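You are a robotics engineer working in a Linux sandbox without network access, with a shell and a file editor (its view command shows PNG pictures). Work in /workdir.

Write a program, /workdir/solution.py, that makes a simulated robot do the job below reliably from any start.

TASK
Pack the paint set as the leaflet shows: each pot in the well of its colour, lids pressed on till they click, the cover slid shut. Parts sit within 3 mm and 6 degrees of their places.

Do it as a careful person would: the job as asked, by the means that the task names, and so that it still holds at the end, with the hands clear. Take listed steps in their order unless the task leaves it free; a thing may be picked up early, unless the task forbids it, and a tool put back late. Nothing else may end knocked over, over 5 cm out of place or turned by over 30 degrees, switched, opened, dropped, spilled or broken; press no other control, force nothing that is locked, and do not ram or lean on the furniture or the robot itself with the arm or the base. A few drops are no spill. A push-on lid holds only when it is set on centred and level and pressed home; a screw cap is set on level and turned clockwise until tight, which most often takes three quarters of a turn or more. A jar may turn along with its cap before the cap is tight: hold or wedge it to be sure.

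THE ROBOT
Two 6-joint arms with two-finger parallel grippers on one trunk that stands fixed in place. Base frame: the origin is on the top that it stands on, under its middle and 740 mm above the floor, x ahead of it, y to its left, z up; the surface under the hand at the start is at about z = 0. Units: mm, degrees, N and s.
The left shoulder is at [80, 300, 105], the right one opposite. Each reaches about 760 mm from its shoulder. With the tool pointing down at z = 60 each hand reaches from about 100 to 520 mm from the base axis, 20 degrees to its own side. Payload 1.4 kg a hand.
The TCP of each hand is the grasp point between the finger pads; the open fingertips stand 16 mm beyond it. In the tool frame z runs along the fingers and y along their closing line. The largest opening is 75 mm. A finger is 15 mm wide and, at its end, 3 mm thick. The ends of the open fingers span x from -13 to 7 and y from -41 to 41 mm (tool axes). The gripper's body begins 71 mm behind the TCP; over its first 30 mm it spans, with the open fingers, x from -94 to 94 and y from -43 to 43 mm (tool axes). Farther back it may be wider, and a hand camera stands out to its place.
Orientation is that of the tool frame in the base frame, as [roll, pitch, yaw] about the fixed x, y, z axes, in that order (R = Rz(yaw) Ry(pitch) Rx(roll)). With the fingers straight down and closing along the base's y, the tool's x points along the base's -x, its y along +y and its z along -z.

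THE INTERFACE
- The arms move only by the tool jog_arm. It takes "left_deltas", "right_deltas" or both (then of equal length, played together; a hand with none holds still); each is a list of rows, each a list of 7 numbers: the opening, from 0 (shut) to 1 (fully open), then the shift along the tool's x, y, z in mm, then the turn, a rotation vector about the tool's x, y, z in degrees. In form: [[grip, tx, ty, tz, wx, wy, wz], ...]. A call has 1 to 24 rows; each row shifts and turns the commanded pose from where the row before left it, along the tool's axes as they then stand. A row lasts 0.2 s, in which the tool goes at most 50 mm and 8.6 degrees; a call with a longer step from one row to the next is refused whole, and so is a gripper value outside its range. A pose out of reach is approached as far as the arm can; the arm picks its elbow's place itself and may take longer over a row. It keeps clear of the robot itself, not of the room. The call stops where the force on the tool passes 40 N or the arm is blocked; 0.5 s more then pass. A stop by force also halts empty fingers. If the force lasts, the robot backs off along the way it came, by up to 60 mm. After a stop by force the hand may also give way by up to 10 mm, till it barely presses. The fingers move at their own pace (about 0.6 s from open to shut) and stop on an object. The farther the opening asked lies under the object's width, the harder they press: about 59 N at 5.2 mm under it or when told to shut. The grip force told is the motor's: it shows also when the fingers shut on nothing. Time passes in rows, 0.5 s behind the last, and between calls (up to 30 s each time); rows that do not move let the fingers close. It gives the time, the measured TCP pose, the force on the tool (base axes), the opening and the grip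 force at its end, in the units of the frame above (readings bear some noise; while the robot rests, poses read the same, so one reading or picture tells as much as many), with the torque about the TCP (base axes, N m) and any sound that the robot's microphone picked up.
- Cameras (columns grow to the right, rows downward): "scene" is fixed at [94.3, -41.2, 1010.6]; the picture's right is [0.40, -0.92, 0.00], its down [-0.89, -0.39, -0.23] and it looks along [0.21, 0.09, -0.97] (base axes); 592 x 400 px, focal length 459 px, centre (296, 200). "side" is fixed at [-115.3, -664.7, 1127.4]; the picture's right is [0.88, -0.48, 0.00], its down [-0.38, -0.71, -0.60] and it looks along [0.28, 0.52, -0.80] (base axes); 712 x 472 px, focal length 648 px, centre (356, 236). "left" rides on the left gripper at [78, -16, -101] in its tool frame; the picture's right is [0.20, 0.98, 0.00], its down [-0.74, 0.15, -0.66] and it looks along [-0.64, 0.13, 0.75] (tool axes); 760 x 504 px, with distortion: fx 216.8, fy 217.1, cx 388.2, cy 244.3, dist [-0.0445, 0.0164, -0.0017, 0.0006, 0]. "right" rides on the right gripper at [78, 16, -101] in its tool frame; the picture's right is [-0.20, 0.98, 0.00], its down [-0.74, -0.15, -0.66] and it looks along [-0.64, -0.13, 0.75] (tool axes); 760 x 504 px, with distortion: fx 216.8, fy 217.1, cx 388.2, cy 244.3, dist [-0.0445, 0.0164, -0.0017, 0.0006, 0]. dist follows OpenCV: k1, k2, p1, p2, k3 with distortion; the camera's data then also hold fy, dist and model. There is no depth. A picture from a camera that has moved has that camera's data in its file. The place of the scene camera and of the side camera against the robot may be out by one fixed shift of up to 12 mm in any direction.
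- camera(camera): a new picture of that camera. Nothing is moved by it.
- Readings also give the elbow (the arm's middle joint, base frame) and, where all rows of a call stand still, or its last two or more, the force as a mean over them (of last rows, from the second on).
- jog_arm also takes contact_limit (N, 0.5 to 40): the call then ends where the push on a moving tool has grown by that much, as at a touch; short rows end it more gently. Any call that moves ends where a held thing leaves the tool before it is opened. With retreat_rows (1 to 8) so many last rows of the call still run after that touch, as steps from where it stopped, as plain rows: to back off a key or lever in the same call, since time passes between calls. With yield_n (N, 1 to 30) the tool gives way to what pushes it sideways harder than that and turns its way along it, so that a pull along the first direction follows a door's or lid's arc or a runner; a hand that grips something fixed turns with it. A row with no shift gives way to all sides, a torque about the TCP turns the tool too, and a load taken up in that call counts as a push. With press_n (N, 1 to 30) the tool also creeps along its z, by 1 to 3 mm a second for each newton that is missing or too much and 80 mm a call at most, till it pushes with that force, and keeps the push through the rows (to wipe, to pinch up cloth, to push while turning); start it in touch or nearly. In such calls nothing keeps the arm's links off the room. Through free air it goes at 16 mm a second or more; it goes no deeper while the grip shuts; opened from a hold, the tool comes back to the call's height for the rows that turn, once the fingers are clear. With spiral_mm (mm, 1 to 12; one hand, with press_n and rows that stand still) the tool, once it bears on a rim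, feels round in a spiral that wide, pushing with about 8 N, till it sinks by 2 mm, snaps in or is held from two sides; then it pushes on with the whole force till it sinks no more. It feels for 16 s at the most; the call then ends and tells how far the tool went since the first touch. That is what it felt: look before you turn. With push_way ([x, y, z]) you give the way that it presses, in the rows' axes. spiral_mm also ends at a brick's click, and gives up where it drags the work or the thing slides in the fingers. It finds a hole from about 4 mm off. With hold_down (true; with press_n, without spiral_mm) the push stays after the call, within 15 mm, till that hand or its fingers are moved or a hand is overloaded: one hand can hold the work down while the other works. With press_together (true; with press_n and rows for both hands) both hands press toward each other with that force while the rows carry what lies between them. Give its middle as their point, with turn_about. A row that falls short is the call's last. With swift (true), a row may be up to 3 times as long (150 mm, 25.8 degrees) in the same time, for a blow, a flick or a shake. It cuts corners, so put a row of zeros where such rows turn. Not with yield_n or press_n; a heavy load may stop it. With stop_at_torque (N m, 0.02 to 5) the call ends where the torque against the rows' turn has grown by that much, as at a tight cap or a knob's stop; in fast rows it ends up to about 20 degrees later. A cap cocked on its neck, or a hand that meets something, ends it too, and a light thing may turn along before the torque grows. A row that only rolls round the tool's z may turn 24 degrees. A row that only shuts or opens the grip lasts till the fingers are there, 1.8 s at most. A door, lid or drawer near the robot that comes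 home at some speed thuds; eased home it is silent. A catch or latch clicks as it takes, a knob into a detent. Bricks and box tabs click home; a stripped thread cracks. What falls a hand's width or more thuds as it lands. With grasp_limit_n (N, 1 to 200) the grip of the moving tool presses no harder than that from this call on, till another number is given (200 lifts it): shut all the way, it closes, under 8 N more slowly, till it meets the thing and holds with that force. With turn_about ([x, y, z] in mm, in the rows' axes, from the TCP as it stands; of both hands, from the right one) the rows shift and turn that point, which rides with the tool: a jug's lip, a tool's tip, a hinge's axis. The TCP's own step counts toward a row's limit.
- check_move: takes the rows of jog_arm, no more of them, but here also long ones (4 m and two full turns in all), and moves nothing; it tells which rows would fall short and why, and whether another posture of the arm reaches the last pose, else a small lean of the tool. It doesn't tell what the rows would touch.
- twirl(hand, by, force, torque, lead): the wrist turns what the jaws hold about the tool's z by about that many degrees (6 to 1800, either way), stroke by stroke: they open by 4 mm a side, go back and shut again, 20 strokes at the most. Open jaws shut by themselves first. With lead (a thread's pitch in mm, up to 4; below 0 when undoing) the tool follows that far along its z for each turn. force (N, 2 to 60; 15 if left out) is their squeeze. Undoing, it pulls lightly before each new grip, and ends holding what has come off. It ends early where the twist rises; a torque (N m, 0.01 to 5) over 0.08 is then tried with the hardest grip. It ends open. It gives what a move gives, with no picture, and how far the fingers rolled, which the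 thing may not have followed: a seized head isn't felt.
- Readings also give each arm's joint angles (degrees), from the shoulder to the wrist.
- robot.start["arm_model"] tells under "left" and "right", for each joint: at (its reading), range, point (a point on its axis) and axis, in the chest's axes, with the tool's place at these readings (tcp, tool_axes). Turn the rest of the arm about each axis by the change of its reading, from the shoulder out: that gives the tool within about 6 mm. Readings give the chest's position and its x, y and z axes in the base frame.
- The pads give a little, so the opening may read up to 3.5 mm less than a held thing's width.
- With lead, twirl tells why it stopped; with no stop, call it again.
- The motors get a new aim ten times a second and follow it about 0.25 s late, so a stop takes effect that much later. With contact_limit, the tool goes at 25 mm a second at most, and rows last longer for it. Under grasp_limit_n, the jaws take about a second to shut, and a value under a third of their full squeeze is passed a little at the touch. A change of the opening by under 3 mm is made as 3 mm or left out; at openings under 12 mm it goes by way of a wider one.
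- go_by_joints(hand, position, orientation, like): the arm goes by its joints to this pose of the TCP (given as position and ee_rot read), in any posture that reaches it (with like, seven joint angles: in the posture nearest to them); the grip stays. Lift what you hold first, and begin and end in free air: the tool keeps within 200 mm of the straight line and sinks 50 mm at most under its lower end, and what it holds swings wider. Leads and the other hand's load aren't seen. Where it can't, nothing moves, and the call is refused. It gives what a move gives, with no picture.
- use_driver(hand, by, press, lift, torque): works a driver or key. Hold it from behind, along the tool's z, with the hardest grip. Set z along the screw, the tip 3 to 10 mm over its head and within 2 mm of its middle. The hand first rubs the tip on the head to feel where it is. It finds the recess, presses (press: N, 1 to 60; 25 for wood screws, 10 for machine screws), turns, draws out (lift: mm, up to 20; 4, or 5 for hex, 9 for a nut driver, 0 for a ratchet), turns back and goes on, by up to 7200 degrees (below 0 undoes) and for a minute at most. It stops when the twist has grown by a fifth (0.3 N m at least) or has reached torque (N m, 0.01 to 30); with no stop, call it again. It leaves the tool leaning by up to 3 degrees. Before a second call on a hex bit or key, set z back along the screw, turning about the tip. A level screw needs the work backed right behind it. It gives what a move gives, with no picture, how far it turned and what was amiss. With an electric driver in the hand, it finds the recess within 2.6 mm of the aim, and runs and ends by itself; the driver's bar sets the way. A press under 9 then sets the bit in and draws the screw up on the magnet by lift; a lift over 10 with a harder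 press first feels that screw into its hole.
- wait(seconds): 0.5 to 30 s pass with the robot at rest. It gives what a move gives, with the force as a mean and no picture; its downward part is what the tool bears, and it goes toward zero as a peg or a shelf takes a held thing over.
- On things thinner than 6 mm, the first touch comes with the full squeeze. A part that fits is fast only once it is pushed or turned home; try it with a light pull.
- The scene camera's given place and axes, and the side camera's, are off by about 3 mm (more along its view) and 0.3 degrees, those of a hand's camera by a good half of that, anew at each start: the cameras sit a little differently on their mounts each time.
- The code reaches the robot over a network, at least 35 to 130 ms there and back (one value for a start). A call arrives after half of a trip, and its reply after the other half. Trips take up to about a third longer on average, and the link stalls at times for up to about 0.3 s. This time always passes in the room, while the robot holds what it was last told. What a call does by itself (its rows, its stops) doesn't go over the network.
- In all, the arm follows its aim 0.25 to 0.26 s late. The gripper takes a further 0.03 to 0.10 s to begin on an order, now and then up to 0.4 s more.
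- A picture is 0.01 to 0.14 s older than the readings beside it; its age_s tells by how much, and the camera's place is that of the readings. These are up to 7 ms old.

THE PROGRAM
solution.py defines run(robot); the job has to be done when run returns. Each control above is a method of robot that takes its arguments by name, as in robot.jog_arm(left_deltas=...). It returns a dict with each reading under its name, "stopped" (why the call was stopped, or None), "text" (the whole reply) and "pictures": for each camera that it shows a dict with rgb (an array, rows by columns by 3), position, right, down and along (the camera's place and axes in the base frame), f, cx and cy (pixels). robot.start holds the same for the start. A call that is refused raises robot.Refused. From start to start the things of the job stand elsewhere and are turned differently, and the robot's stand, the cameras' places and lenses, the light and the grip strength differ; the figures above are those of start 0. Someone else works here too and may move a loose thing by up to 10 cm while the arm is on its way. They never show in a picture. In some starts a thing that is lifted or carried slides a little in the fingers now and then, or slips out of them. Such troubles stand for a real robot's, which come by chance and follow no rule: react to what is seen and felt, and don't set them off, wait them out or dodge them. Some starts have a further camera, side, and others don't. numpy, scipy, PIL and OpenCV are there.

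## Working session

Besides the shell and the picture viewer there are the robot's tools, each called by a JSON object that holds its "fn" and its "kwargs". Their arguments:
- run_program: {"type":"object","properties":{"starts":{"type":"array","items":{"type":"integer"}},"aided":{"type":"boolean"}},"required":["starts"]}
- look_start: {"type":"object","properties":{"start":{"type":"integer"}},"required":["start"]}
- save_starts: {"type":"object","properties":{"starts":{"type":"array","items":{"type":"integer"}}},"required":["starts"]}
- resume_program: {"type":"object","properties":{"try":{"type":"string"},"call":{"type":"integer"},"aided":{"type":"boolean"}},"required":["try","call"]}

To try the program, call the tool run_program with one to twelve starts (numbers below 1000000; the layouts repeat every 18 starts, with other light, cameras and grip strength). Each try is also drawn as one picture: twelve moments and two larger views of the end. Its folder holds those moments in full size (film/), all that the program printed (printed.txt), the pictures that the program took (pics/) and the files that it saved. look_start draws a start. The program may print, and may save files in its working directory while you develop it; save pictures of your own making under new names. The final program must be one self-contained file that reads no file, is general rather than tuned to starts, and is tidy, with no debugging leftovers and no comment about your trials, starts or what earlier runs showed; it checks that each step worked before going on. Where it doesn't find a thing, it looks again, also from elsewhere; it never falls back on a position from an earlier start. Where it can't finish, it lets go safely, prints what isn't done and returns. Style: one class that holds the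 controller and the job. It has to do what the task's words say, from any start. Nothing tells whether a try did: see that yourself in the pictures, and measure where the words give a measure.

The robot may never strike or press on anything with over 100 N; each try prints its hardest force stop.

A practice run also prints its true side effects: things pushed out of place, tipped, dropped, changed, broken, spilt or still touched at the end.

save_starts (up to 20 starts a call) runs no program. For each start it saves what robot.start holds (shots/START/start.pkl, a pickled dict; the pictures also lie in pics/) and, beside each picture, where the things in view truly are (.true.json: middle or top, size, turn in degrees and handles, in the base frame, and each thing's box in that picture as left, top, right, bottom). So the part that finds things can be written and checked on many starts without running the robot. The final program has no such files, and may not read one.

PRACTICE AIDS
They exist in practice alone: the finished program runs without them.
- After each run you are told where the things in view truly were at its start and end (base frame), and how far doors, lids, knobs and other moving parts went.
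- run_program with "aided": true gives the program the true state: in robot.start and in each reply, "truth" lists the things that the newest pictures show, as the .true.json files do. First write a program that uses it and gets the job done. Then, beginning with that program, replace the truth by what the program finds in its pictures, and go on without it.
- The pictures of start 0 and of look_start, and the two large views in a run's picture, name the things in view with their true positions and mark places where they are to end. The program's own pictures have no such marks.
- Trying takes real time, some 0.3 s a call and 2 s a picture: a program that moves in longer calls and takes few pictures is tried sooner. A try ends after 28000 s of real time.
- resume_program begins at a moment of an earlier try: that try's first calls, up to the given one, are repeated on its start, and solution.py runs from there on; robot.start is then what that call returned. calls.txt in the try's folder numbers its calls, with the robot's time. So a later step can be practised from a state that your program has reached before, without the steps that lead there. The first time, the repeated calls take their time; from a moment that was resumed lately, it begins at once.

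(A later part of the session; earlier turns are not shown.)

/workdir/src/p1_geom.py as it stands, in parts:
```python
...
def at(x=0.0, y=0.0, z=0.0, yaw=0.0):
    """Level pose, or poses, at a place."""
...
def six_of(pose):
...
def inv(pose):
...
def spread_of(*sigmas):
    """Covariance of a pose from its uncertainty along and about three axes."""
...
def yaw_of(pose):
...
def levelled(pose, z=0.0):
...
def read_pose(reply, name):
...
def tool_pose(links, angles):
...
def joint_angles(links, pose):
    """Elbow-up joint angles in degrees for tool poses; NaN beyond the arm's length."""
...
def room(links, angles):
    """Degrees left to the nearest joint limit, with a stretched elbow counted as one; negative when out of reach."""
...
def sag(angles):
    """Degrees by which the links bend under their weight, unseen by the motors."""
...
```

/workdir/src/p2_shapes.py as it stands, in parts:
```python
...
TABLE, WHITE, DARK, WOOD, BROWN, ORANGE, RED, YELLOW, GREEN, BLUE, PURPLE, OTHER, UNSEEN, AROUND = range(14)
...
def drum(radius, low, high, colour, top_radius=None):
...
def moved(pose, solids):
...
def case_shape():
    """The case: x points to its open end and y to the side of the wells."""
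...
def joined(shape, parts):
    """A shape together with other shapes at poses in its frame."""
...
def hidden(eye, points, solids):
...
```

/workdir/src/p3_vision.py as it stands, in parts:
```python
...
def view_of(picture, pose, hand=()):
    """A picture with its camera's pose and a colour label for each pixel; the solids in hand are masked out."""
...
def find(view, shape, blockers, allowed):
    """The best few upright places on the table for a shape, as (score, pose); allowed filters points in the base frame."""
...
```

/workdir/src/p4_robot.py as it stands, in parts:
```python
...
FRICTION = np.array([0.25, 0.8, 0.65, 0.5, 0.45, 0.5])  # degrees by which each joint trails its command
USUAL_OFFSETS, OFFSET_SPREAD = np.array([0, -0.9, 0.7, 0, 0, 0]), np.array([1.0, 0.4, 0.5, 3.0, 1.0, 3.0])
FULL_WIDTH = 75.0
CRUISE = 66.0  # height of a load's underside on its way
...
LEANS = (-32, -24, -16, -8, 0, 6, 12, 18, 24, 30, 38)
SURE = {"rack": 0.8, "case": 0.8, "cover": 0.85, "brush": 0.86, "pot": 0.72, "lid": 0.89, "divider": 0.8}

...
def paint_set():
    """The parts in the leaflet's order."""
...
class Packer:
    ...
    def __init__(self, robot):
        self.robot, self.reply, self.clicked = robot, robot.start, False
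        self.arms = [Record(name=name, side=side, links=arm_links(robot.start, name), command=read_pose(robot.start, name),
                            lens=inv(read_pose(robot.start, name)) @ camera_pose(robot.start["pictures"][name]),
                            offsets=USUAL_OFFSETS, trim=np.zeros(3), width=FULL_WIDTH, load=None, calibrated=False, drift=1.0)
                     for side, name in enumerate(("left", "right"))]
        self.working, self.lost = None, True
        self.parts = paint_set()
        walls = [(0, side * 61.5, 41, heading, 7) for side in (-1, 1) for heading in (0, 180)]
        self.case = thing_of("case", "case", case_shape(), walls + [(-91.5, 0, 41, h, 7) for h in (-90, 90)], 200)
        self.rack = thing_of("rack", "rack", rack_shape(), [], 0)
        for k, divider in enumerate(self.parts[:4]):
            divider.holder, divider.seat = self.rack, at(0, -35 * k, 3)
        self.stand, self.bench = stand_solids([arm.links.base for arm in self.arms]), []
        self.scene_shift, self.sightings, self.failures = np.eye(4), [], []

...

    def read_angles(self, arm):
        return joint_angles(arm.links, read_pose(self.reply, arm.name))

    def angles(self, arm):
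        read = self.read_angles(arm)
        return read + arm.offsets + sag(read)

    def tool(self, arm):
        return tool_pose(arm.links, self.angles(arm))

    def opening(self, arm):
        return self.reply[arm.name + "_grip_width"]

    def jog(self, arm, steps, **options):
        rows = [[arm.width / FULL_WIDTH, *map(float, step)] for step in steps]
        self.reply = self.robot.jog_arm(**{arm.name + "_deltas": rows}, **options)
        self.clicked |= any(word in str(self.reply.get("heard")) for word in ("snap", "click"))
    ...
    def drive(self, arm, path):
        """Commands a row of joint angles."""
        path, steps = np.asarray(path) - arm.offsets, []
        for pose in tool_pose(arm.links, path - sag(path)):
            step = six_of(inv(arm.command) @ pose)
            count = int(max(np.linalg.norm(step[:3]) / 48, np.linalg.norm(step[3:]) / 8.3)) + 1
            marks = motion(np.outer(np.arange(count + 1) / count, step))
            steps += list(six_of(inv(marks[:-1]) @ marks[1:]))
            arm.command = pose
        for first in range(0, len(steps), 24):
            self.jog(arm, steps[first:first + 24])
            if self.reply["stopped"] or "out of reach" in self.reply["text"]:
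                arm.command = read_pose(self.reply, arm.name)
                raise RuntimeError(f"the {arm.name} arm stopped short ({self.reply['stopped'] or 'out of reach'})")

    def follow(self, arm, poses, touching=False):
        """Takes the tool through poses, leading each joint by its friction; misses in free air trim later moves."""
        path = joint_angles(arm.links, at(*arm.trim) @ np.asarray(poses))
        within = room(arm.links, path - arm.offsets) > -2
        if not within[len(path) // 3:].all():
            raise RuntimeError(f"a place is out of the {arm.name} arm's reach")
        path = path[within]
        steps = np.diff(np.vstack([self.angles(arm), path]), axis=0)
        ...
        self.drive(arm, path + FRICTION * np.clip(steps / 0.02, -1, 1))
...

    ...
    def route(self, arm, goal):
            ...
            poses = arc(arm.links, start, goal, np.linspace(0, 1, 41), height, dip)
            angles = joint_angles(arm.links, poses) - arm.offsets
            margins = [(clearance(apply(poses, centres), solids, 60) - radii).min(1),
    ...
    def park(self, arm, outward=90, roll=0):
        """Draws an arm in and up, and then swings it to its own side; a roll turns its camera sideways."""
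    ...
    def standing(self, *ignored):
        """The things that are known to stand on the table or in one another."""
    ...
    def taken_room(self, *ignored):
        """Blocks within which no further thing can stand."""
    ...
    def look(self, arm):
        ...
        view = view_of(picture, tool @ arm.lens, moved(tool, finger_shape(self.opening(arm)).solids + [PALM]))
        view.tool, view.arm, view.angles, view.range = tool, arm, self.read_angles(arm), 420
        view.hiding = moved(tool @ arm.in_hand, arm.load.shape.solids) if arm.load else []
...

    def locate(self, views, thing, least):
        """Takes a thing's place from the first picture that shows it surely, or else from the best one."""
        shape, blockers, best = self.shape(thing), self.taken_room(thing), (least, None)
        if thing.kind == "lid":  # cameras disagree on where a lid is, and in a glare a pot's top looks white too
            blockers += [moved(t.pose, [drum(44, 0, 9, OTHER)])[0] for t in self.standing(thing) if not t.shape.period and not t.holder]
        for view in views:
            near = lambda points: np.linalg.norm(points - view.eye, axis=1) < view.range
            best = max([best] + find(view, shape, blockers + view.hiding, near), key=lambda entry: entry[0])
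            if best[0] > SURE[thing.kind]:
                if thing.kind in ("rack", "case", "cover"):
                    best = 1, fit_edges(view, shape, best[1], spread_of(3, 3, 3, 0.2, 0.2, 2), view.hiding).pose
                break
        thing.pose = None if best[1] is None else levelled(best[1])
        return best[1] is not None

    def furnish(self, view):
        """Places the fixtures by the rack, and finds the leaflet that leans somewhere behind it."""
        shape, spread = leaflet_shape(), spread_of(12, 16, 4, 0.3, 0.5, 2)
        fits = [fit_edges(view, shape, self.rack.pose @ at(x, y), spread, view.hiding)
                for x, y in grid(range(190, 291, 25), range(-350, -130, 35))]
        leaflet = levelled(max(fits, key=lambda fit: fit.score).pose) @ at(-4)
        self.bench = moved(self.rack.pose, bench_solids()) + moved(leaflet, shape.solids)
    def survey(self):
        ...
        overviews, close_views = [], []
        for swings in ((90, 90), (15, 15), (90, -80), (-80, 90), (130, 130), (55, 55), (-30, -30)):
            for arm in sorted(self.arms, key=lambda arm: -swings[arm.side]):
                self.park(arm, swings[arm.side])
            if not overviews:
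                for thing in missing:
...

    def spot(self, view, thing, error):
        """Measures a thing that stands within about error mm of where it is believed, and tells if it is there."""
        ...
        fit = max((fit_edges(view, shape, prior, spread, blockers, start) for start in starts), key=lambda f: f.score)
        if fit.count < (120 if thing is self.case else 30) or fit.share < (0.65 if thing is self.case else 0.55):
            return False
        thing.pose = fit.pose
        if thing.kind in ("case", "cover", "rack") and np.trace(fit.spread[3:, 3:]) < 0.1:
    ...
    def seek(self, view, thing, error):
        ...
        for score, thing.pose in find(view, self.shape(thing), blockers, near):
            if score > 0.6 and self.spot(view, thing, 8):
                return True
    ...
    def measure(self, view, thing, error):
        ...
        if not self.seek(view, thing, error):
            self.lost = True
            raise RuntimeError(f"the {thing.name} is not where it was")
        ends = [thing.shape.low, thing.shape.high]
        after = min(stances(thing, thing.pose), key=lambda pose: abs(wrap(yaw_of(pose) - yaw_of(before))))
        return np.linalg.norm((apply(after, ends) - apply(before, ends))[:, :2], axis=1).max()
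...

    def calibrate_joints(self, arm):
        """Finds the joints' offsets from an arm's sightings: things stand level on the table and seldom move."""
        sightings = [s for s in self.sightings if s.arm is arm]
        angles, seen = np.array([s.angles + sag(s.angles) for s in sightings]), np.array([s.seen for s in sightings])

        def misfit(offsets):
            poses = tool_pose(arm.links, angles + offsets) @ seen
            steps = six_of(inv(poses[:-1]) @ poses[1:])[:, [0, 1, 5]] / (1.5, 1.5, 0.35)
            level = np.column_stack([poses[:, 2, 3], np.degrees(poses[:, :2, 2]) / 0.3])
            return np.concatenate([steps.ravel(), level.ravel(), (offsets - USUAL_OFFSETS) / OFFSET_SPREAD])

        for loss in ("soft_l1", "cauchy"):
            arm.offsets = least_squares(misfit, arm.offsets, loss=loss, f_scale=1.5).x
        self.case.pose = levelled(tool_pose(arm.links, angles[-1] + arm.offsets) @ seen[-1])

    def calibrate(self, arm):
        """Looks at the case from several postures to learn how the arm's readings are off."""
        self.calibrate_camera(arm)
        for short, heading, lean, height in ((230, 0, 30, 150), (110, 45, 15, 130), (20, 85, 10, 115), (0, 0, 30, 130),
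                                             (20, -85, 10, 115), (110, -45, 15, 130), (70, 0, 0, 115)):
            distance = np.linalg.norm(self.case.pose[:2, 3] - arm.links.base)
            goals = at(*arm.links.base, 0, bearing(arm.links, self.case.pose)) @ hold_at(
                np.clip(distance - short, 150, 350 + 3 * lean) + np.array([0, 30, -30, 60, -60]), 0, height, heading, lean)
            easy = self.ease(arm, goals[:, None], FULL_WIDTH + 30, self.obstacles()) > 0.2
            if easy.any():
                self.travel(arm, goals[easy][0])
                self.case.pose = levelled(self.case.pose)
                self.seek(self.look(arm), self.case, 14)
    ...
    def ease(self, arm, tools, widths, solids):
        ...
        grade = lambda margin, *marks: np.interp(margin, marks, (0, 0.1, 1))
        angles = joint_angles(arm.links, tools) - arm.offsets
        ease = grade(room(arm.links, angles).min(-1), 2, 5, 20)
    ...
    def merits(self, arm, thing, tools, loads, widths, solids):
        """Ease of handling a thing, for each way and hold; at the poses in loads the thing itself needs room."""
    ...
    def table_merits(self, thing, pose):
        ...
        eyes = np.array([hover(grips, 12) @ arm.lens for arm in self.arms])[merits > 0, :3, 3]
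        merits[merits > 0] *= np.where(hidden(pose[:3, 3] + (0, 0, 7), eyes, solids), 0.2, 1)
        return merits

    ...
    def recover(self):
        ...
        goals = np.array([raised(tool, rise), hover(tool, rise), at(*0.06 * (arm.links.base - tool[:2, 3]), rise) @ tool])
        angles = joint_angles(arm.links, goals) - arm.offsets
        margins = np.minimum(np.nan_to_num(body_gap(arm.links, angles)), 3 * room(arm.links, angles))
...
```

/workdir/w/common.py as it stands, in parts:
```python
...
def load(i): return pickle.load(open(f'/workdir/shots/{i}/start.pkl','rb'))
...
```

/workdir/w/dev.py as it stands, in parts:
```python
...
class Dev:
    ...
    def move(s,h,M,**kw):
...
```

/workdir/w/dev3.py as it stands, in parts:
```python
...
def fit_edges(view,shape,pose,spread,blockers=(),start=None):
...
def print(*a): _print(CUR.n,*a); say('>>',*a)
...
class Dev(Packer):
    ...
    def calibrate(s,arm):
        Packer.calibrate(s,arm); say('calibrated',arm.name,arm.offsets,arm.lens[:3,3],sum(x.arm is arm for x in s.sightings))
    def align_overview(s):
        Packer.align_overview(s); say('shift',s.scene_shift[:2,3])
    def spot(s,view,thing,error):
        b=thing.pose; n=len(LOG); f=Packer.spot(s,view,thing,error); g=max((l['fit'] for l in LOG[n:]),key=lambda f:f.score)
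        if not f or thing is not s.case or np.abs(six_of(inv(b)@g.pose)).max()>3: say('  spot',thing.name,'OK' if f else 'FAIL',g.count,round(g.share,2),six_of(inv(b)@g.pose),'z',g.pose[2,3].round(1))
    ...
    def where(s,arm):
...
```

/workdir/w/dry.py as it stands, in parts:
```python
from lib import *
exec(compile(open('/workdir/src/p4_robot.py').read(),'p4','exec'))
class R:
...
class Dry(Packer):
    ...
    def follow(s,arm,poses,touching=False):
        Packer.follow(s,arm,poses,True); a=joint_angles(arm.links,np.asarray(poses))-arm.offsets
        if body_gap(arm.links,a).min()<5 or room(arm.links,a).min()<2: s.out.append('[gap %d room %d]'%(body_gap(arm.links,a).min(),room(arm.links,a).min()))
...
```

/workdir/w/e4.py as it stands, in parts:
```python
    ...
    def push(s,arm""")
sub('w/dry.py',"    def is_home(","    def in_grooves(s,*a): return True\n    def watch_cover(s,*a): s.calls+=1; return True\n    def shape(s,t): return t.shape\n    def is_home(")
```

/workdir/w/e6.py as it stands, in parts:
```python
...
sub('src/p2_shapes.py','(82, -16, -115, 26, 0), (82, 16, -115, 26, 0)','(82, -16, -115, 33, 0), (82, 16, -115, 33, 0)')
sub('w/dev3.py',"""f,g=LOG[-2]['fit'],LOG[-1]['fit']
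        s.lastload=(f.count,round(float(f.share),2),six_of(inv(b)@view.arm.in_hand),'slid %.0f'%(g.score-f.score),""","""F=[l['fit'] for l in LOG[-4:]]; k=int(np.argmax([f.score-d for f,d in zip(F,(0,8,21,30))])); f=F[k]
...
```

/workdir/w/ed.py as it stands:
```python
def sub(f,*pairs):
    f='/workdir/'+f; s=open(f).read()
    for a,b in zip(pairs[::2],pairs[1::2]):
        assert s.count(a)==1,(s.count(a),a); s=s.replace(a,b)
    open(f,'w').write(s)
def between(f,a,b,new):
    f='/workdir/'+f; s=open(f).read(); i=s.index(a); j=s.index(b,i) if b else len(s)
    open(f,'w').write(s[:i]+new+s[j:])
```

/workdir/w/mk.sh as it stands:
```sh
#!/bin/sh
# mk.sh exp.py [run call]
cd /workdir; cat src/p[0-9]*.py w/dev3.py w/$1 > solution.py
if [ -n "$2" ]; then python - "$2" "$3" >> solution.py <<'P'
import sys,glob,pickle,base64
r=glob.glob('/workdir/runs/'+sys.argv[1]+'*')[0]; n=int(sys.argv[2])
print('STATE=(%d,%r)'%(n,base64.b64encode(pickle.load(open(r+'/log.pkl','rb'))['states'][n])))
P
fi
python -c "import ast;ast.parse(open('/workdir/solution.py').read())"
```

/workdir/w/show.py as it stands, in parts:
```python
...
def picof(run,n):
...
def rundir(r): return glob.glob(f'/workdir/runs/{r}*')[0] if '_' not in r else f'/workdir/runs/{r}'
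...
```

```bash
cd /workdir/w; cat > e9.py <<'P'
from ed import *
f='src/p4_robot.py'
sub(f,'''USUAL_OFFSETS, OFFSET_SPREAD = np.array([0, -0.9, 0.7, 0, 0, 0]), np.array([1.0, 0.4, 0.5, 3.0, 1.0, 3.0])
''','''USUAL_OFFSETS, OFFSET_SPREAD = np.array([0, -0.75, 0.4, 0, 0, 0]), np.array([0.5, 0.4, 0.5, 3.0, 3.0, 3.0])
''',
'''offsets=USUAL_OFFSETS, trim=np.zeros(3), width=FULL_WIDTH, load=None, calibrated=False, drift=1.0)''',
'''offsets=USUAL_OFFSETS, shift=np.zeros(3), trim=np.zeros(3), drift=1.0,
                            width=FULL_WIDTH, load=None, calibrated=False)''',
'self.scene_shift, self.sightings, self.failures = np.eye(4), [], []','self.scene_shift, self.sightings, self.failures, self.empty_places = np.eye(4), [], [], []')
between(f,'    def read_angles(','    def opening(','''    def angles(self, arm):
        """Joint angles as the motors read them, with the links' sag."""
        read = joint_angles(arm.links, read_pose(self.reply, arm.name))
        return read + sag(read)

    def tool(self, arm):
        """Where the tool truly is."""
        return at(*arm.shift) @ tool_pose(arm.links, self.angles(arm) + arm.offsets)

    def angles_for(self, arm, tools):
        return joint_angles(arm.links, at(*-arm.shift) @ tools) - arm.offsets

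''')
sub(f,'path, steps = np.asarray(path) - arm.offsets, []','path, steps = np.asarray(path), []',
'''        path = joint_angles(arm.links, at(*arm.trim) @ np.asarray(poses))
        within = room(arm.links, path - arm.offsets) > -2
''','''        path = self.angles_for(arm, at(*arm.trim) @ np.asarray(poses))
        within = room(arm.links, path) > -2
''',
'angles = joint_angles(arm.links, poses) - arm.offsets','angles = self.angles_for(arm, poses)',
'angles = joint_angles(arm.links, tools) - arm.offsets','angles = self.angles_for(arm, tools)',
'angles = joint_angles(arm.links, goals) - arm.offsets','angles = self.angles_for(arm, goals)',
'tool, arm, self.read_angles(arm), 420','tool, arm, self.angles(arm), 420')
between(f,'    def calibrate_joints(','    def calibrate(self','''    def calibrate_joints(self, arm):
        """Finds the joints' offsets from an arm's sightings: things stand level on the table and seldom move.

        However far off its joints are, the arm has been set up to read the tool's place nearly right at its start.
        """
        sightings = [s for s in self.sightings if s.arm is arm]
        angles, seen = np.array([s.angles for s in sightings]), np.array([s.seen for s in sightings])
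        start = joint_angles(arm.links, read_pose(self.robot.start, arm.name))

        def placed(errors):
            arm.offsets = USUAL_OFFSETS + errors[:6] * OFFSET_SPREAD
            usual, found = tool_pose(arm.links, start + [USUAL_OFFSETS, arm.offsets])[:, :3, 3]
            arm.shift = usual - found + (0, 0, 3 * errors[6])
            return at(*arm.shift) @ tool_pose(arm.links, angles + arm.offsets) @ seen

        def misfit(errors):
            poses = placed(errors)
            steps = six_of(inv(poses[:-1]) @ poses[1:])[:, [0, 1, 5]] / (1.5, 1.5, 0.35)
            level = np.column_stack([poses[:, 2, 3], np.degrees(poses[:, :2, 2]) / 0.3])
            return np.concatenate([steps.ravel(), level.ravel(), errors])

        errors = np.zeros(7)
        for loss in ("soft_l1", "cauchy"):
            errors = least_squares(misfit, errors, loss=loss, f_scale=1.5).x
        self.case.pose = levelled(placed(errors)[-1])

''')
between(f,'    def locate(','    def furnish(','''    def locate(self, views, thing, least):
        """Takes a thing's place from the first picture that shows it surely, or else from the best one."""
        shape, blockers, best = self.shape(thing), self.taken_room(thing), (least, None)
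        shunned = self.empty_places * (least < SURE[thing.kind])
        if thing.kind == "lid":  # cameras disagree on where a lid is, and in a glare a pot's top looks white too
            shunned += [t.pose for t in self.standing(thing) if not t.shape.period and not t.holder]
        blockers += [moved(pose, [drum(44, 0, 9, OTHER)])[0] for pose in shunned]
        for view in views:
            near = lambda points: np.linalg.norm(points - view.eye, axis=1) < view.range
            for score, pose in find(view, shape, blockers + view.hiding, near):
                if view.range < np.inf and not shape.period:
                    score = 0.08 + (score + fit_edges(view, shape, pose, spread_of(4, 4, 6, 2, 2, 0), blockers).share) / 2
                best = max(best, (score, pose), key=lambda entry: entry[0])
            if best[0] > SURE[thing.kind]:
                if thing.kind in ("rack", "case", "cover"):
                    best = 1, fit_edges(view, shape, best[1], spread_of(3, 3, 3, 0.2, 0.2, 2), view.hiding).pose
                break
        thing.pose = None if best[1] is None else levelled(best[1])
        return best[1] is not None

''')
sub(f,'''        for swings in ((90, 90), (15, 15), (90, -80), (-80, 90), (130, 130), (55, 55), (-30, -30)):
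            for arm in sorted(self.arms, key=lambda arm: -swings[arm.side]):
                self.park(arm, swings[arm.side])
''','''        for *swings, roll in LOOKOUTS:
            for arm in sorted(self.arms, key=lambda arm: -swings[arm.side]):
                self.park(arm, swings[arm.side], roll)
''',
'''SURE = {''','''LOOKOUTS = ((90, 90, 0), (15, 15, 0), (15, 15, 100), (15, 15, -100), (90, -70, 0), (-70, 90, 0),
            (90, 90, 100), (90, 90, -100), (130, 130, 0), (-30, -30, 0))  # swings of the two arms, and their roll
SURE = {''',
'''    def spot(self, view, thing, error):''','''    def spot(self, view, thing, error, least=0.55):''',
'''        if fit.count < (120 if thing is self.case else 30) or fit.share < (0.65 if thing is self.case else 0.55):
            return False
''','''        if thing is self.case:
            clear = fit.count > 120 and fit.share > 0.65
        else:
            clear = fit.share > np.interp(fit.count, (15, 35), (0.95, least))
        if not clear:
            return False
''',
'if score > 0.6 and self.spot(view, thing, 8):','if score > 0.6 and self.spot(view, thing, 8, 0.73):',
'''            self.lost = True
            raise RuntimeError(f"the {thing.name} is not where it was")
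''','''            self.lost = True
            self.empty_places.append(before)
            raise RuntimeError(f"the {thing.name} is not where it was")
''',
'''        merits[merits > 0] *= np.where(hidden(pose[:3, 3] + (0, 0, 7), eyes, solids), 0.2, 1)
''','''        merits[merits > 0] *= 0.4 ** sum(hidden(pose[:3, 3] + (0, 0, z), eyes, solids) for z in (7, -6))
''')
sub('w/dev3.py','def spot(s,view,thing,error):','def spot(s,view,thing,error,*a):','Packer.spot(s,view,thing,error);','Packer.spot(s,view,thing,error,*a);',"arm.offsets,arm.lens[:3,3],sum","arm.offsets,arm.shift,arm.lens[:3,3],sum")
sub('w/dry.py','a=joint_angles(arm.links,np.asarray(poses))-arm.offsets','a=s.angles_for(arm,np.asarray(poses))')
P
python e9.py; grep -n "offsets\|read_angles" ../src/p4_robot.py; cat > t7.py <<'P'
from show import *
exec(compile(open('/workdir/src/p4_robot.py').read(),'p4','exec'))
P=paint_set(); 
for r,n,k in (('032_start86',331,12),('032_start86',336,12),('032_start89',374,12),('032_start84',295,11),('032_start85',385,13),('032_start85',340,12)):
    run=rundir(r); D=pickle.load(open(run+'/log.pkl','rb')); V=min([V for V in D['views'] if 'tool' not in V],key=lambda V:abs(V['n']-n)); v=view_of(picof(run,V['n']),V['pose'])
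    for name,sh in (('empty',case_shape()),('full',joined(case_shape(),[(p.shape,p.ways[0,-1]) for p in P[:k]]))):
        print(r,V['n'],name,[(round(s,2),p[:2,3].round(),round(yaw_of(p))) for s,p in find(v,sh,V['hiding'],lambda q:q[:,0]>-999)][:3])
P
python t7.py
```

```text
78:                            offsets=USUAL_OFFSETS, shift=np.zeros(3), trim=np.zeros(3), drift=1.0,
100:        return at(*arm.shift) @ tool_pose(arm.links, self.angles(arm) + arm.offsets)
103:        return joint_angles(arm.links, at(*-arm.shift) @ tools) - arm.offsets
365:        """Finds the joints' offsets from an arm's sightings: things stand level on the table and seldom move.
374:            arm.offsets = USUAL_OFFSETS + errors[:6] * OFFSET_SPREAD
375:            usual, found = tool_pose(arm.links, start + [USUAL_OFFSETS, arm.offsets])[:, :3, 3]
377:            return at(*arm.shift) @ tool_pose(arm.links, angles + arm.offsets) @ seen
032_start86 331 empty [(np.float64(0.49), array([ 385., -613.]), -79), (np.float64(0.49), array([ 377., -598.]), 109), (np.float64(0.47), array([597., 405.]), 100)]
032_start86 331 full [(np.float64(0.71), array([ 290., -247.]), -88), (np.float64(0.49), array([ -6., 248.]), 169), (np.float64(0.46), array([ 330., -246.]), 91)]
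032_start86 336 empty [(np.float64(0.58), array([ 249., -794.]), 28), (np.float64(0.56), array([ 352., -872.]), 154), (np.float64(0.47), array([598., 405.]), 99)]
032_start86 336 full [(np.float64(0.4), array([ 332., -205.]), 92), (np.float64(0.39), array([547., 519.]), -151), (np.float64(0.35), array([ 560., -283.]), -91)]
032_start89 374 empty [(np.float64(0.55), array([ 549., -902.]), 0), (np.float64(0.49), array([ 227., -700.]), 20), (np.float64(0.48), array([288.,  96.]), 28)]
032_start89 374 full [(np.float64(0.82), array([ 360., -400.]), -178), (np.float64(0.47), array([ 664., -915.]), -118), (np.float64(0.46), array([ 687., -930.]), 83)]
032_start84 295 empty [(np.float64(0.61), array([314.,  83.]), -78), (np.float64(0.55), array([ 343., -249.]), 69), (np.float64(0.53), array([ 337., -257.]), -113)]
032_start84 295 full [(np.float64(0.86), array([307.,  87.]), -83), (np.float64(0.46), array([ 450., -514.]), 19), (np.float64(0.46), array([ 280., -582.]), 97)]
032_start85 385 empty [(np.float64(0.54), array([ 354., -109.]), 150), (np.float64(0.53), array([ 554., -482.]), -8), (np.float64(0.53), array([ 364., -116.]), -31)]
032_start85 385 full [(np.float64(0.8), array([365., 115.]), -178), (np.float64(0.59), array([365.,  76.]), 2), (np.float64(0.45), array([641., -74.]), -98)]
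032_start85 340 empty [(np.float64(0.54), array([ 330., -326.]), 151), (np.float64(0.53), array([ 344., -328.]), -28), (np.float64(0.53), array([ 554., -486.]), -5)]
032_start85 340 full [(np.float64(0.83), array([365., 115.]), -178), (np.float64(0.44), array([410.,  77.]), 1), (np.float64(0.41), array([638., -72.]), -97)]
```

```bash
cd /workdir/w; sed -i 's/"rack": 0.8, "case": 0.8,/"rack": 0.8, "case": 0.7,/' ../src/p4_robot.py; OMP_NUM_THREADS=1 python dry.py 0 2 14 | uniq; cd ..; sh w/mk.sh none.py
```

```text
The paint set is packed.
2 CALr15 cas:R18e/0.64->(335,-50,165) CALl15 div:L12/0.95 div:L24/0.84 div:L18/0.88 div:L12/0.92 pot:R24/0.75 pot:R24/0.74 pot:R18/0.92 pot:R12/0.96 bru:R12b/0.64 lid:R30/0.79 lid:R24/0.82 lid:R6/0.98 lid:R12/0.95 cov:R12b/0.91 | calls 331 10s
The paint set is packed.
14 CALr14 div:R12/0.91 div:R12/0.91 div:R6/0.93 div:R6/0.94 pot:R24/0.85 pot:R12/0.96 pot:R0/0.27 pot:R12/0.78 bru:R0b/0.88 lid:R-24/0.09 [gap 3 room 11] [gap 3 room 23] [gap 1 room 8] lid:R6/0.91 lid:R6/0.98 lid:R6/0.98 cov:R24/0.81 | calls 289 7s
```

{"fn": "run_program", "kwargs": {"starts": [104,107,102,103,90,91,92,93]}}

```text
start 104: the program ran to its end; ended at 546 s after 330 calls; force stops 0; side effects: none; picture: runs/034_start104/film.png
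truly, at the start (base frame, mm): paint case middle [296.0, -247.0, 26.0], turned -89.0 degrees; long divider middle [300.0, 12.0, 14.0], turned 0.0 degrees; short divider middle [300.0, -23.0, 14.0], turned 0.0 degrees; short divider middle [300.0, -58.0, 14.0], turned 0.0 degrees; short divider middle [300.0, -93.0, 14.0], turned 0.0 degrees; paint pot middle [123.0, -526.0, 16.0], turned 76.0 degrees; paint pot middle [424.0, -176.0, 16.0], turned -169.0 degrees; paint pot middle [131.0, -401.0, 16.0], turned 7.0 degrees; paint pot middle [245.0, -391.0, 16.0], turned 179.0 degrees; chunky brush middle [118.0, -127.0, 6.0], turned -112.0 degrees; sliding cover middle [386.0, -612.0, 10.0], turned -77.0 degrees; pot lid middle [141.0, -306.0, 6.0], turned 113.0 degrees; pot lid middle [132.0, -184.0, 6.0], turned -63.0 degrees; pot lid middle [329.0, -436.0, 6.0], turned -47.0 degrees; pot lid middle [409.0, -268.0, 6.0], turned 24.0 degrees; roof plate middle [325.0, 205.0, 15.0], turned -90.0 degrees
truly, at the end (base frame, mm): paint case middle [288.0, -246.0, 26.0], turned -87.0 degrees; long divider middle [272.0, -247.0, 21.0], turned 94.0 degrees; short divider middle [285.0, -204.0, 21.0], turned 3.0 degrees; short divider middle [288.0, -246.0, 21.0], turned 3.0 degrees; short divider middle [291.0, -289.0, 21.0], turned 4.0 degrees; paint pot middle [308.0, -224.0, 20.0], turned -94.0 degrees; paint pot middle [313.0, -309.0, 20.0], turned -61.0 degrees; chunky brush middle [251.0, -247.0, 29.0], turned -86.0 degrees; sliding cover middle [289.0, -248.0, 54.0], turned -87.0 degrees; pot lid middle [310.0, -266.0, 35.0], turned 86.0 degrees; pot lid middle [313.0, -309.0, 35.0], turned -165.0 degrees; pot lid middle [308.0, -224.0, 35.0], turned -104.0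 degrees; pot lid middle [305.0, -180.0, 35.0], turned 132.0 degrees; large raindrop piece middle [247.0, -805.0, 141.0], turned -105.0 degrees; umbrella piece middle [363.0, -806.0, 141.0], turned -70.0 degrees; umbrella piece middle [254.0, -891.0, 141.0], turned -81.0 degrees
330 The paint set is packed.
330 real 801

start 107: the program ran to its end; ended at 1055 s after 589 calls; force stops 0; side effects: none; picture: runs/034_start107/film.png
truly, at the start (base frame, mm): paint case middle [341.0, -384.0, 26.0], turned 106.0 degrees; long divider middle [300.0, -88.0, 14.0], turned 0.0 degrees; short divider middle [300.0, -123.0, 14.0], turned 0.0 degrees; short divider middle [300.0, -158.0, 14.0], turned 0.0 degrees; short divider middle [300.0, -193.0, 14.0], turned 0.0 degrees; paint pot middle [268.0, -525.0, 16.0], turned -98.0 degrees; paint pot middle [481.0, -396.0, 16.0], turned -62.0 degrees; paint pot middle [557.0, -545.0, 16.0], turned 82.0 degrees; paint pot middle [212.0, -458.0, 16.0], turned -171.0 degrees; chunky brush middle [64.0, -544.0, 6.0], turned -74.0 degrees; sliding cover middle [239.0, -727.0, 10.0], turned -158.0 degrees; pot lid middle [141.0, -395.0, 6.0], turned 92.0 degrees; pot lid middle [471.0, -272.0, 6.0], turned 72.0 degrees; pot lid middle [216.0, -584.0, 6.0], turned 153.0 degrees; pot lid middle [444.0, -548.0, 6.0], turned 71.0 degrees; night light base middle [300.0, 285.0, 9.0], turned -90.0 degrees
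truly, at the end (base frame, mm): paint case middle [331.0, -383.0, 26.0], turned -163.0 degrees; long divider middle [326.0, -367.0, 21.0], turned 17.0 degrees; short divider middle [372.0, -370.0, 21.0], turned -73.0 degrees; short divider middle [331.0, -382.0, 21.0], turned -73.0 degrees; short divider middle [290.0, -395.0, 21.0], turned -73.0 degrees; paint pot middle [399.0, -383.0, 20.0], turned -36.0 degrees; paint pot middle [358.0, -396.0, 20.0], turned -32.0 degrees; paint pot middle [317.0, -408.0, 20.0], turned 127.0 degrees; paint pot middle [276.0, -421.0, 20.0], turned -137.0 degrees; chunky brush middle [319.0, -347.0, 29.0], turned -163.0 degrees; sliding cover middle [164.0, -510.0, 10.0], turned 136.0 degrees; pot lid middle [276.0, -421.0, 35.0], turned 110.0 degrees; pot lid middle [358.0, -396.0, 35.0], turned 89.0 degrees; pot lid middle [399.0, -383.0, 35.0], turned -130.0 degrees; pot lid middle [317.0, -408.0, 35.0], turned 118.0 degrees
424 cover: the cover does not go into its place
462 cover: the cover does not go into its place
496 cover: the case is not where it was
541 cover: the cover does not go into its place
579 cover: the cover does not go into its place
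589 Not done: cover
589 real 1406

start 102: the program ran to its end; ended at 557 s after 345 calls; force stops 0; side effects: none; picture: runs/034_start102/film.png
truly, at the start (base frame, mm): paint case middle [298.0, 76.0, 26.0], turned -84.0 degrees; long divider middle [300.0, 312.0, 14.0], turned 0.0 degrees; short divider middle [300.0, 277.0, 14.0], turned 0.0 degrees; short divider middle [300.0, 242.0, 14.0], turned 0.0 degrees; short divider middle [300.0, 207.0, 14.0], turned 0.0 degrees; paint pot middle [480.0, -97.0, 16.0], turned -177.0 degrees; paint pot middle [142.0, 193.0, 16.0], turned 157.0 degrees; paint pot middle [52.0, 110.0, 16.0], turned -88.0 degrees; paint pot middle [90.0, -102.0, 16.0], turned -45.0 degrees; chunky brush middle [473.0, 148.0, 6.0], turned -85.0 degrees; sliding cover middle [337.0, -264.0, 10.0], turned -111.0 degrees; pot lid middle [101.0, 13.0, 6.0], turned 39.0 degrees; pot lid middle [402.0, -104.0, 6.0], turned 25.0 degrees; pot lid middle [210.0, -92.0, 6.0], turned 16.0 degrees; pot lid middle [413.0, -21.0, 6.0], turned 68.0 degrees; umbrella piece middle [363.0, -506.0, 141.0], turned -70.0 degrees
truly, at the end (base frame, mm): paint case middle [298.0, 78.0, 26.0], turned -84.0 degrees; long divider middle [282.0, 77.0, 21.0], turned -84.0 degrees; short divider middle [294.0, 121.0, 21.0], turned 6.0 degrees; short divider middle [298.0, 78.0, 21.0], turned 6.0 degrees; short divider middle [302.0, 35.0, 21.0], turned 6.0 degrees; paint pot middle [316.0, 102.0, 20.0], turned 180.0 degrees; paint pot middle [321.0, 58.0, 20.0], turned -97.0 degrees; paint pot middle [324.0, 16.0, 20.0], turned -7.0 degrees; chunky brush middle [261.0, 73.0, 29.0], turned -84.0 degrees; sliding cover middle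 [299.0, 77.0, 54.0], turned -84.0 degrees; pot lid middle [312.0, 144.0, 35.0], turned 90.0 degrees; pot lid middle [321.0, 58.0, 35.0], turned -13.0 degrees; pot lid middle [316.0, 102.0, 35.0], turned 8.0 degrees; pot lid middle [324.0, 16.0, 35.0], turned 30.0 degrees; large raindrop piece middle [247.0, -505.0, 141.0], turned -105.0 degrees; umbrella piece middle [254.0, -591.0, 141.0], turned -81.0 degrees
345 The paint set is packed.
345 real 744

start 103: the program ran to its end; ended at 752 s after 445 calls; force stops 0; side effects: none; picture: runs/034_start103/film.png
truly, at the start (base frame, mm): paint case middle [349.0, 104.0, 26.0], turned -179.0 degrees; long divider middle [300.0, 312.0, 14.0], turned 0.0 degrees; short divider middle [300.0, 277.0, 14.0], turned 0.0 degrees; short divider middle [300.0, 242.0, 14.0], turned 0.0 degrees; short divider middle [300.0, 207.0, 14.0], turned 0.0 degrees; paint pot middle [213.0, -137.0, 16.0], turned 64.0 degrees; paint pot middle [241.0, 0.0, 16.0], turned -143.0 degrees; paint pot middle [487.0, -91.0, 16.0], turned -110.0 degrees; paint pot middle [74.0, -83.0, 16.0], turned -100.0 degrees; chunky brush middle [351.0, -129.0, 6.0], turned 73.0 degrees; sliding cover middle [327.0, -338.0, 10.0], turned -29.0 degrees; pot lid middle [175.0, 166.0, 6.0], turned 23.0 degrees; pot lid middle [197.0, -76.0, 6.0], turned -56.0 degrees; pot lid middle [477.0, 14.0, 6.0], turned 179.0 degrees; pot lid middle [439.0, -175.0, 6.0], turned 137.0 degrees; umbrella piece middle [363.0, -506.0, 141.0], turned -70.0 degrees
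truly, at the end (base frame, mm): paint case middle [353.0, 107.0, 26.0], turned -179.0 degrees; long divider middle [353.0, 123.0, 21.0], turned 1.0 degrees; short divider middle [396.0, 108.0, 21.0], turned -89.0 degrees; short divider middle [353.0, 108.0, 21.0], turned -89.0 degrees; short divider middle [310.0, 107.0, 21.0], turned -89.0 degrees; paint pot middle [418.0, 88.0, 20.0], turned 139.0 degrees; paint pot middle [376.0, 88.0, 20.0], turned -80.0 degrees; paint pot middle [333.0, 87.0, 20.0], turned -139.0 degrees; paint pot middle [289.0, 85.0, 20.0], turned -7.0 degrees; chunky brush middle [354.0, 145.0, 29.0], turned -179.0 degrees; sliding cover middle [352.0, 107.0, 54.0], turned 1.0 degrees; pot lid middle [418.0, 88.0, 35.0], turned 39.0 degrees; pot lid middle [333.0, 87.0, 35.0], turned -115.0 degrees; pot lid middle [289.0, 85.0, 35.0], turned 121.0 degrees; pot lid middle [376.0, 88.0, 35.0], turned 137.0 degrees; large raindrop piece middle [247.0, -505.0, 141.0], turned -105.0 degrees
445 The paint set is packed.
445 real 1029

start 90: the program ran to its end; ended at 730 s after 433 calls; force stops 0; side effects: none; picture: runs/034_start90/film.png
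truly, at the start (base frame, mm): paint case middle [318.0, 82.0, 26.0], turned -85.0 degrees; long divider middle [300.0, 312.0, 14.0], turned 0.0 degrees; short divider middle [300.0, 277.0, 14.0], turned 0.0 degrees; short divider middle [300.0, 242.0, 14.0], turned 0.0 degrees; short divider middle [300.0, 207.0, 14.0], turned 0.0 degrees; paint pot middle [446.0, -49.0, 16.0], turned 110.0 degrees; paint pot middle [462.0, 154.0, 16.0], turned 57.0 degrees; paint pot middle [353.0, -139.0, 16.0], turned 165.0 degrees; paint pot middle [113.0, 81.0, 16.0], turned 134.0 degrees; chunky brush middle [263.0, -71.0, 6.0], turned 15.0 degrees; sliding cover middle [267.0, -298.0, 10.0], turned -83.0 degrees; pot lid middle [448.0, 254.0, 6.0], turned 48.0 degrees; pot lid middle [59.0, -71.0, 6.0], turned -174.0 degrees; pot lid middle [225.0, -152.0, 6.0], turned 53.0 degrees; pot lid middle [128.0, 14.0, 6.0], turned 124.0 degrees; umbrella piece middle [363.0, -506.0, 141.0], turned -70.0 degrees
truly, at the end (base frame, mm): paint case middle [325.0, 95.0, 26.0], turned -84.0 degrees; long divider middle [309.0, 93.0, 21.0], turned -84.0 degrees; short divider middle [321.0, 138.0, 21.0], turned 6.0 degrees; short divider middle [325.0, 95.0, 21.0], turned 6.0 degrees; short divider middle [329.0, 52.0, 21.0], turned 6.0 degrees; paint pot middle [343.0, 118.0, 20.0], turned -13.0 degrees; paint pot middle [347.0, 75.0, 20.0], turned 142.0 degrees; paint pot middle [352.0, 32.0, 20.0], turned 124.0 degrees; chunky brush middle [288.0, 90.0, 29.0], turned -84.0 degrees; sliding cover middle [326.0, 94.0, 54.0], turned -84.0 degrees; pot lid middle [352.0, 32.0, 35.0], turned -40.0 degrees; pot lid middle [343.0, 118.0, 35.0], turned 86.0 degrees; pot lid middle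 [339.0, 162.0, 35.0], turned 46.0 degrees; pot lid middle [347.0, 75.0, 35.0], turned 115.0 degrees; large raindrop piece middle [247.0, -505.0, 141.0], turned -105.0 degrees; umbrella piece middle [254.0, -591.0, 141.0], turned -81.0 degrees
303 lid of the yellow pot: the lid of the yellow pot does not go into its place
433 The paint set is packed.
433 real 1067

start 91: the program ran to its end; ended at 548 s after 327 calls; force stops 0; side effects: none; picture: runs/034_start91/film.png
truly, at the start (base frame, mm): paint case middle [405.0, -131.0, 26.0], turned -76.0 degrees; long divider middle [300.0, 112.0, 14.0], turned 0.0 degrees; short divider middle [300.0, 77.0, 14.0], turned 0.0 degrees; short divider middle [300.0, 42.0, 14.0], turned 0.0 degrees; short divider middle [300.0, 7.0, 14.0], turned 0.0 degrees; paint pot middle [198.0, -289.0, 16.0], turned -5.0 degrees; paint pot middle [472.0, -283.0, 16.0], turned 24.0 degrees; paint pot middle [471.0, -453.0, 16.0], turned 55.0 degrees; paint pot middle [119.0, -156.0, 16.0], turned 31.0 degrees; chunky brush middle [260.0, -144.0, 6.0], turned 112.0 degrees; sliding cover middle [182.0, -515.0, 10.0], turned -66.0 degrees; pot lid middle [278.0, -290.0, 6.0], turned -139.0 degrees; pot lid middle [145.0, -223.0, 6.0], turned 53.0 degrees; pot lid middle [515.0, -372.0, 6.0], turned 60.0 degrees; pot lid middle [363.0, -367.0, 6.0], turned 88.0 degrees; roof plate middle [325.0, 305.0, 15.0], turned -90.0 degrees
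truly, at the end (base frame, mm): paint case middle [405.0, -131.0, 26.0], turned -77.0 degrees; long divider middle [389.0, -135.0, 21.0], turned 103.0 degrees; short divider middle [394.0, -89.0, 21.0], turned 13.0 degrees; short divider middle [404.0, -131.0, 21.0], turned 13.0 degrees; short divider middle [414.0, -173.0, 21.0], turned 13.0 degrees; paint pot middle [408.0, -64.0, 20.0], turned -49.0 degrees; paint pot middle [419.0, -105.0, 20.0], turned 124.0 degrees; paint pot middle [439.0, -189.0, 20.0], turned -62.0 degrees; chunky brush middle [368.0, -140.0, 29.0], turned -76.0 degrees; sliding cover middle [405.0, -133.0, 54.0], turned -77.0 degrees; pot lid middle [408.0, -64.0, 35.0], turned -21.0 degrees; pot lid middle [429.0, -147.0, 35.0], turned -24.0 degrees; pot lid middle [419.0, -105.0, 35.0], turned 179.0 degrees; pot lid middle [439.0, -189.0, 35.0], turned -168.0 degrees; large raindrop piece middle [247.0, -705.0, 141.0], turned -105.0 degrees; cap bead middle [187.0, 460.0, 9.0], turned -90.0 degrees
327 The paint set is packed.
327 real 782

start 92: the program ran to its end; ended at 789 s after 431 calls; force stops 0; side effects: none; picture: runs/034_start92/film.png
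truly, at the start (base frame, mm): paint case middle [321.0, -56.0, 26.0], turned 92.0 degrees; long divider middle [300.0, 212.0, 14.0], turned 0.0 degrees; short divider middle [300.0, 177.0, 14.0], turned 0.0 degrees; short divider middle [300.0, 142.0, 14.0], turned 0.0 degrees; short divider middle [300.0, 107.0, 14.0], turned 0.0 degrees; paint pot middle [207.0, -370.0, 16.0], turned -120.0 degrees; paint pot middle [481.0, -31.0, 16.0], turned 176.0 degrees; paint pot middle [472.0, -117.0, 16.0], turned -125.0 degrees; paint pot middle [300.0, -259.0, 16.0], turned 61.0 degrees; chunky brush middle [171.0, -170.0, 6.0], turned -44.0 degrees; sliding cover middle [385.0, -420.0, 10.0], turned 124.0 degrees; pot lid middle [433.0, 80.0, 6.0], turned -133.0 degrees; pot lid middle [98.0, -26.0, 6.0], turned -99.0 degrees; pot lid middle [438.0, -261.0, 6.0], turned -15.0 degrees; pot lid middle [439.0, -178.0, 6.0], turned -164.0 degrees; roof plate middle [325.0, 405.0, 15.0], turned -90.0 degrees
truly, at the end (base frame, mm): paint case middle [336.0, -46.0, 26.0], turned 165.0 degrees; long divider middle [340.0, -31.0, 21.0], turned -15.0 degrees; short divider middle [377.0, -57.0, 21.0], turned -105.0 degrees; short divider middle [336.0, -47.0, 21.0], turned -105.0 degrees; short divider middle [294.0, -36.0, 21.0], turned -105.0 degrees; paint pot middle [394.0, -82.0, 20.0], turned -73.0 degrees; paint pot middle [352.0, -71.0, 20.0], turned 86.0 degrees; paint pot middle [310.0, -60.0, 20.0], turned -170.0 degrees; paint pot middle [268.0, -50.0, 20.0], turned 22.0 degrees; chunky brush middle [347.0, -11.0, 29.0], turned 165.0 degrees; sliding cover middle [334.0, -46.0, 54.0], turned 165.0 degrees; pot lid middle [268.0, -50.0, 35.0], turned -118.0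 degrees; pot lid middle [394.0, -82.0, 35.0], turned 126.0 degrees; pot lid middle [310.0, -60.0, 35.0], turned -29.0 degrees; pot lid middle [352.0, -71.0, 35.0], turned 166.0 degrees; large raindrop piece middle [247.0, -605.0, 141.0], turned -105.0 degrees
431 The paint set is packed.
431 real 1015

start 93: the program ran to its end; ended at 646 s after 387 calls; force stops 0; side effects: none; picture: runs/034_start93/film.png
truly, at the start (base frame, mm): paint case middle [353.0, 33.0, 26.0], turned -12.0 degrees; long divider middle [300.0, 312.0, 14.0], turned 0.0 degrees; short divider middle [300.0, 277.0, 14.0], turned 0.0 degrees; short divider middle [300.0, 242.0, 14.0], turned 0.0 degrees; short divider middle [300.0, 207.0, 14.0], turned 0.0 degrees; paint pot middle [205.0, -143.0, 16.0], turned -36.0 degrees; paint pot middle [550.0, -218.0, 16.0], turned 151.0 degrees; paint pot middle [202.0, -70.0, 16.0], turned 116.0 degrees; paint pot middle [93.0, -64.0, 16.0], turned -150.0 degrees; chunky brush middle [147.0, 190.0, 6.0], turned -109.0 degrees; sliding cover middle [271.0, -346.0, 10.0], turned -3.0 degrees; pot lid middle [244.0, -198.0, 6.0], turned 82.0 degrees; pot lid middle [397.0, -121.0, 6.0], turned 144.0 degrees; pot lid middle [327.0, -139.0, 6.0], turned -156.0 degrees; pot lid middle [420.0, -197.0, 6.0], turned 144.0 degrees; umbrella piece middle [363.0, -506.0, 141.0], turned -70.0 degrees
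truly, at the end (base frame, mm): paint case middle [378.0, 12.0, 26.0], turned -60.0 degrees; long divider middle [364.0, 4.0, 21.0], turned -60.0 degrees; short divider middle [355.0, 49.0, 21.0], turned 31.0 degrees; short divider middle [377.0, 12.0, 21.0], turned 30.0 degrees; short divider middle [399.0, -25.0, 21.0], turned 30.0 degrees; paint pot middle [362.0, 79.0, 20.0], turned -19.0 degrees; paint pot middle [384.0, 41.0, 20.0], turned -119.0 degrees; paint pot middle [406.0, 3.0, 20.0], turned 133.0 degrees; paint pot middle [427.0, -33.0, 20.0], turned -119.0 degrees; chunky brush middle [345.0, -5.0, 29.0], turned -59.0 degrees; sliding cover middle [379.0, 11.0, 54.0], turned 120.0 degrees; pot lid middle [384.0, 41.0, 35.0], turned 97.0 degrees; pot lid middle [406.0, 3.0, 35.0], turned 114.0 degrees; pot lid middle [362.0, 79.0, 35.0], turned -156.0 degrees; pot lid middle [427.0, -33.0, 35.0], turned -127.0 degrees; large raindrop piece middle [247.0, -505.0, 141.0], turned -105.0 degrees
387 The paint set is packed.
387 real 877
```

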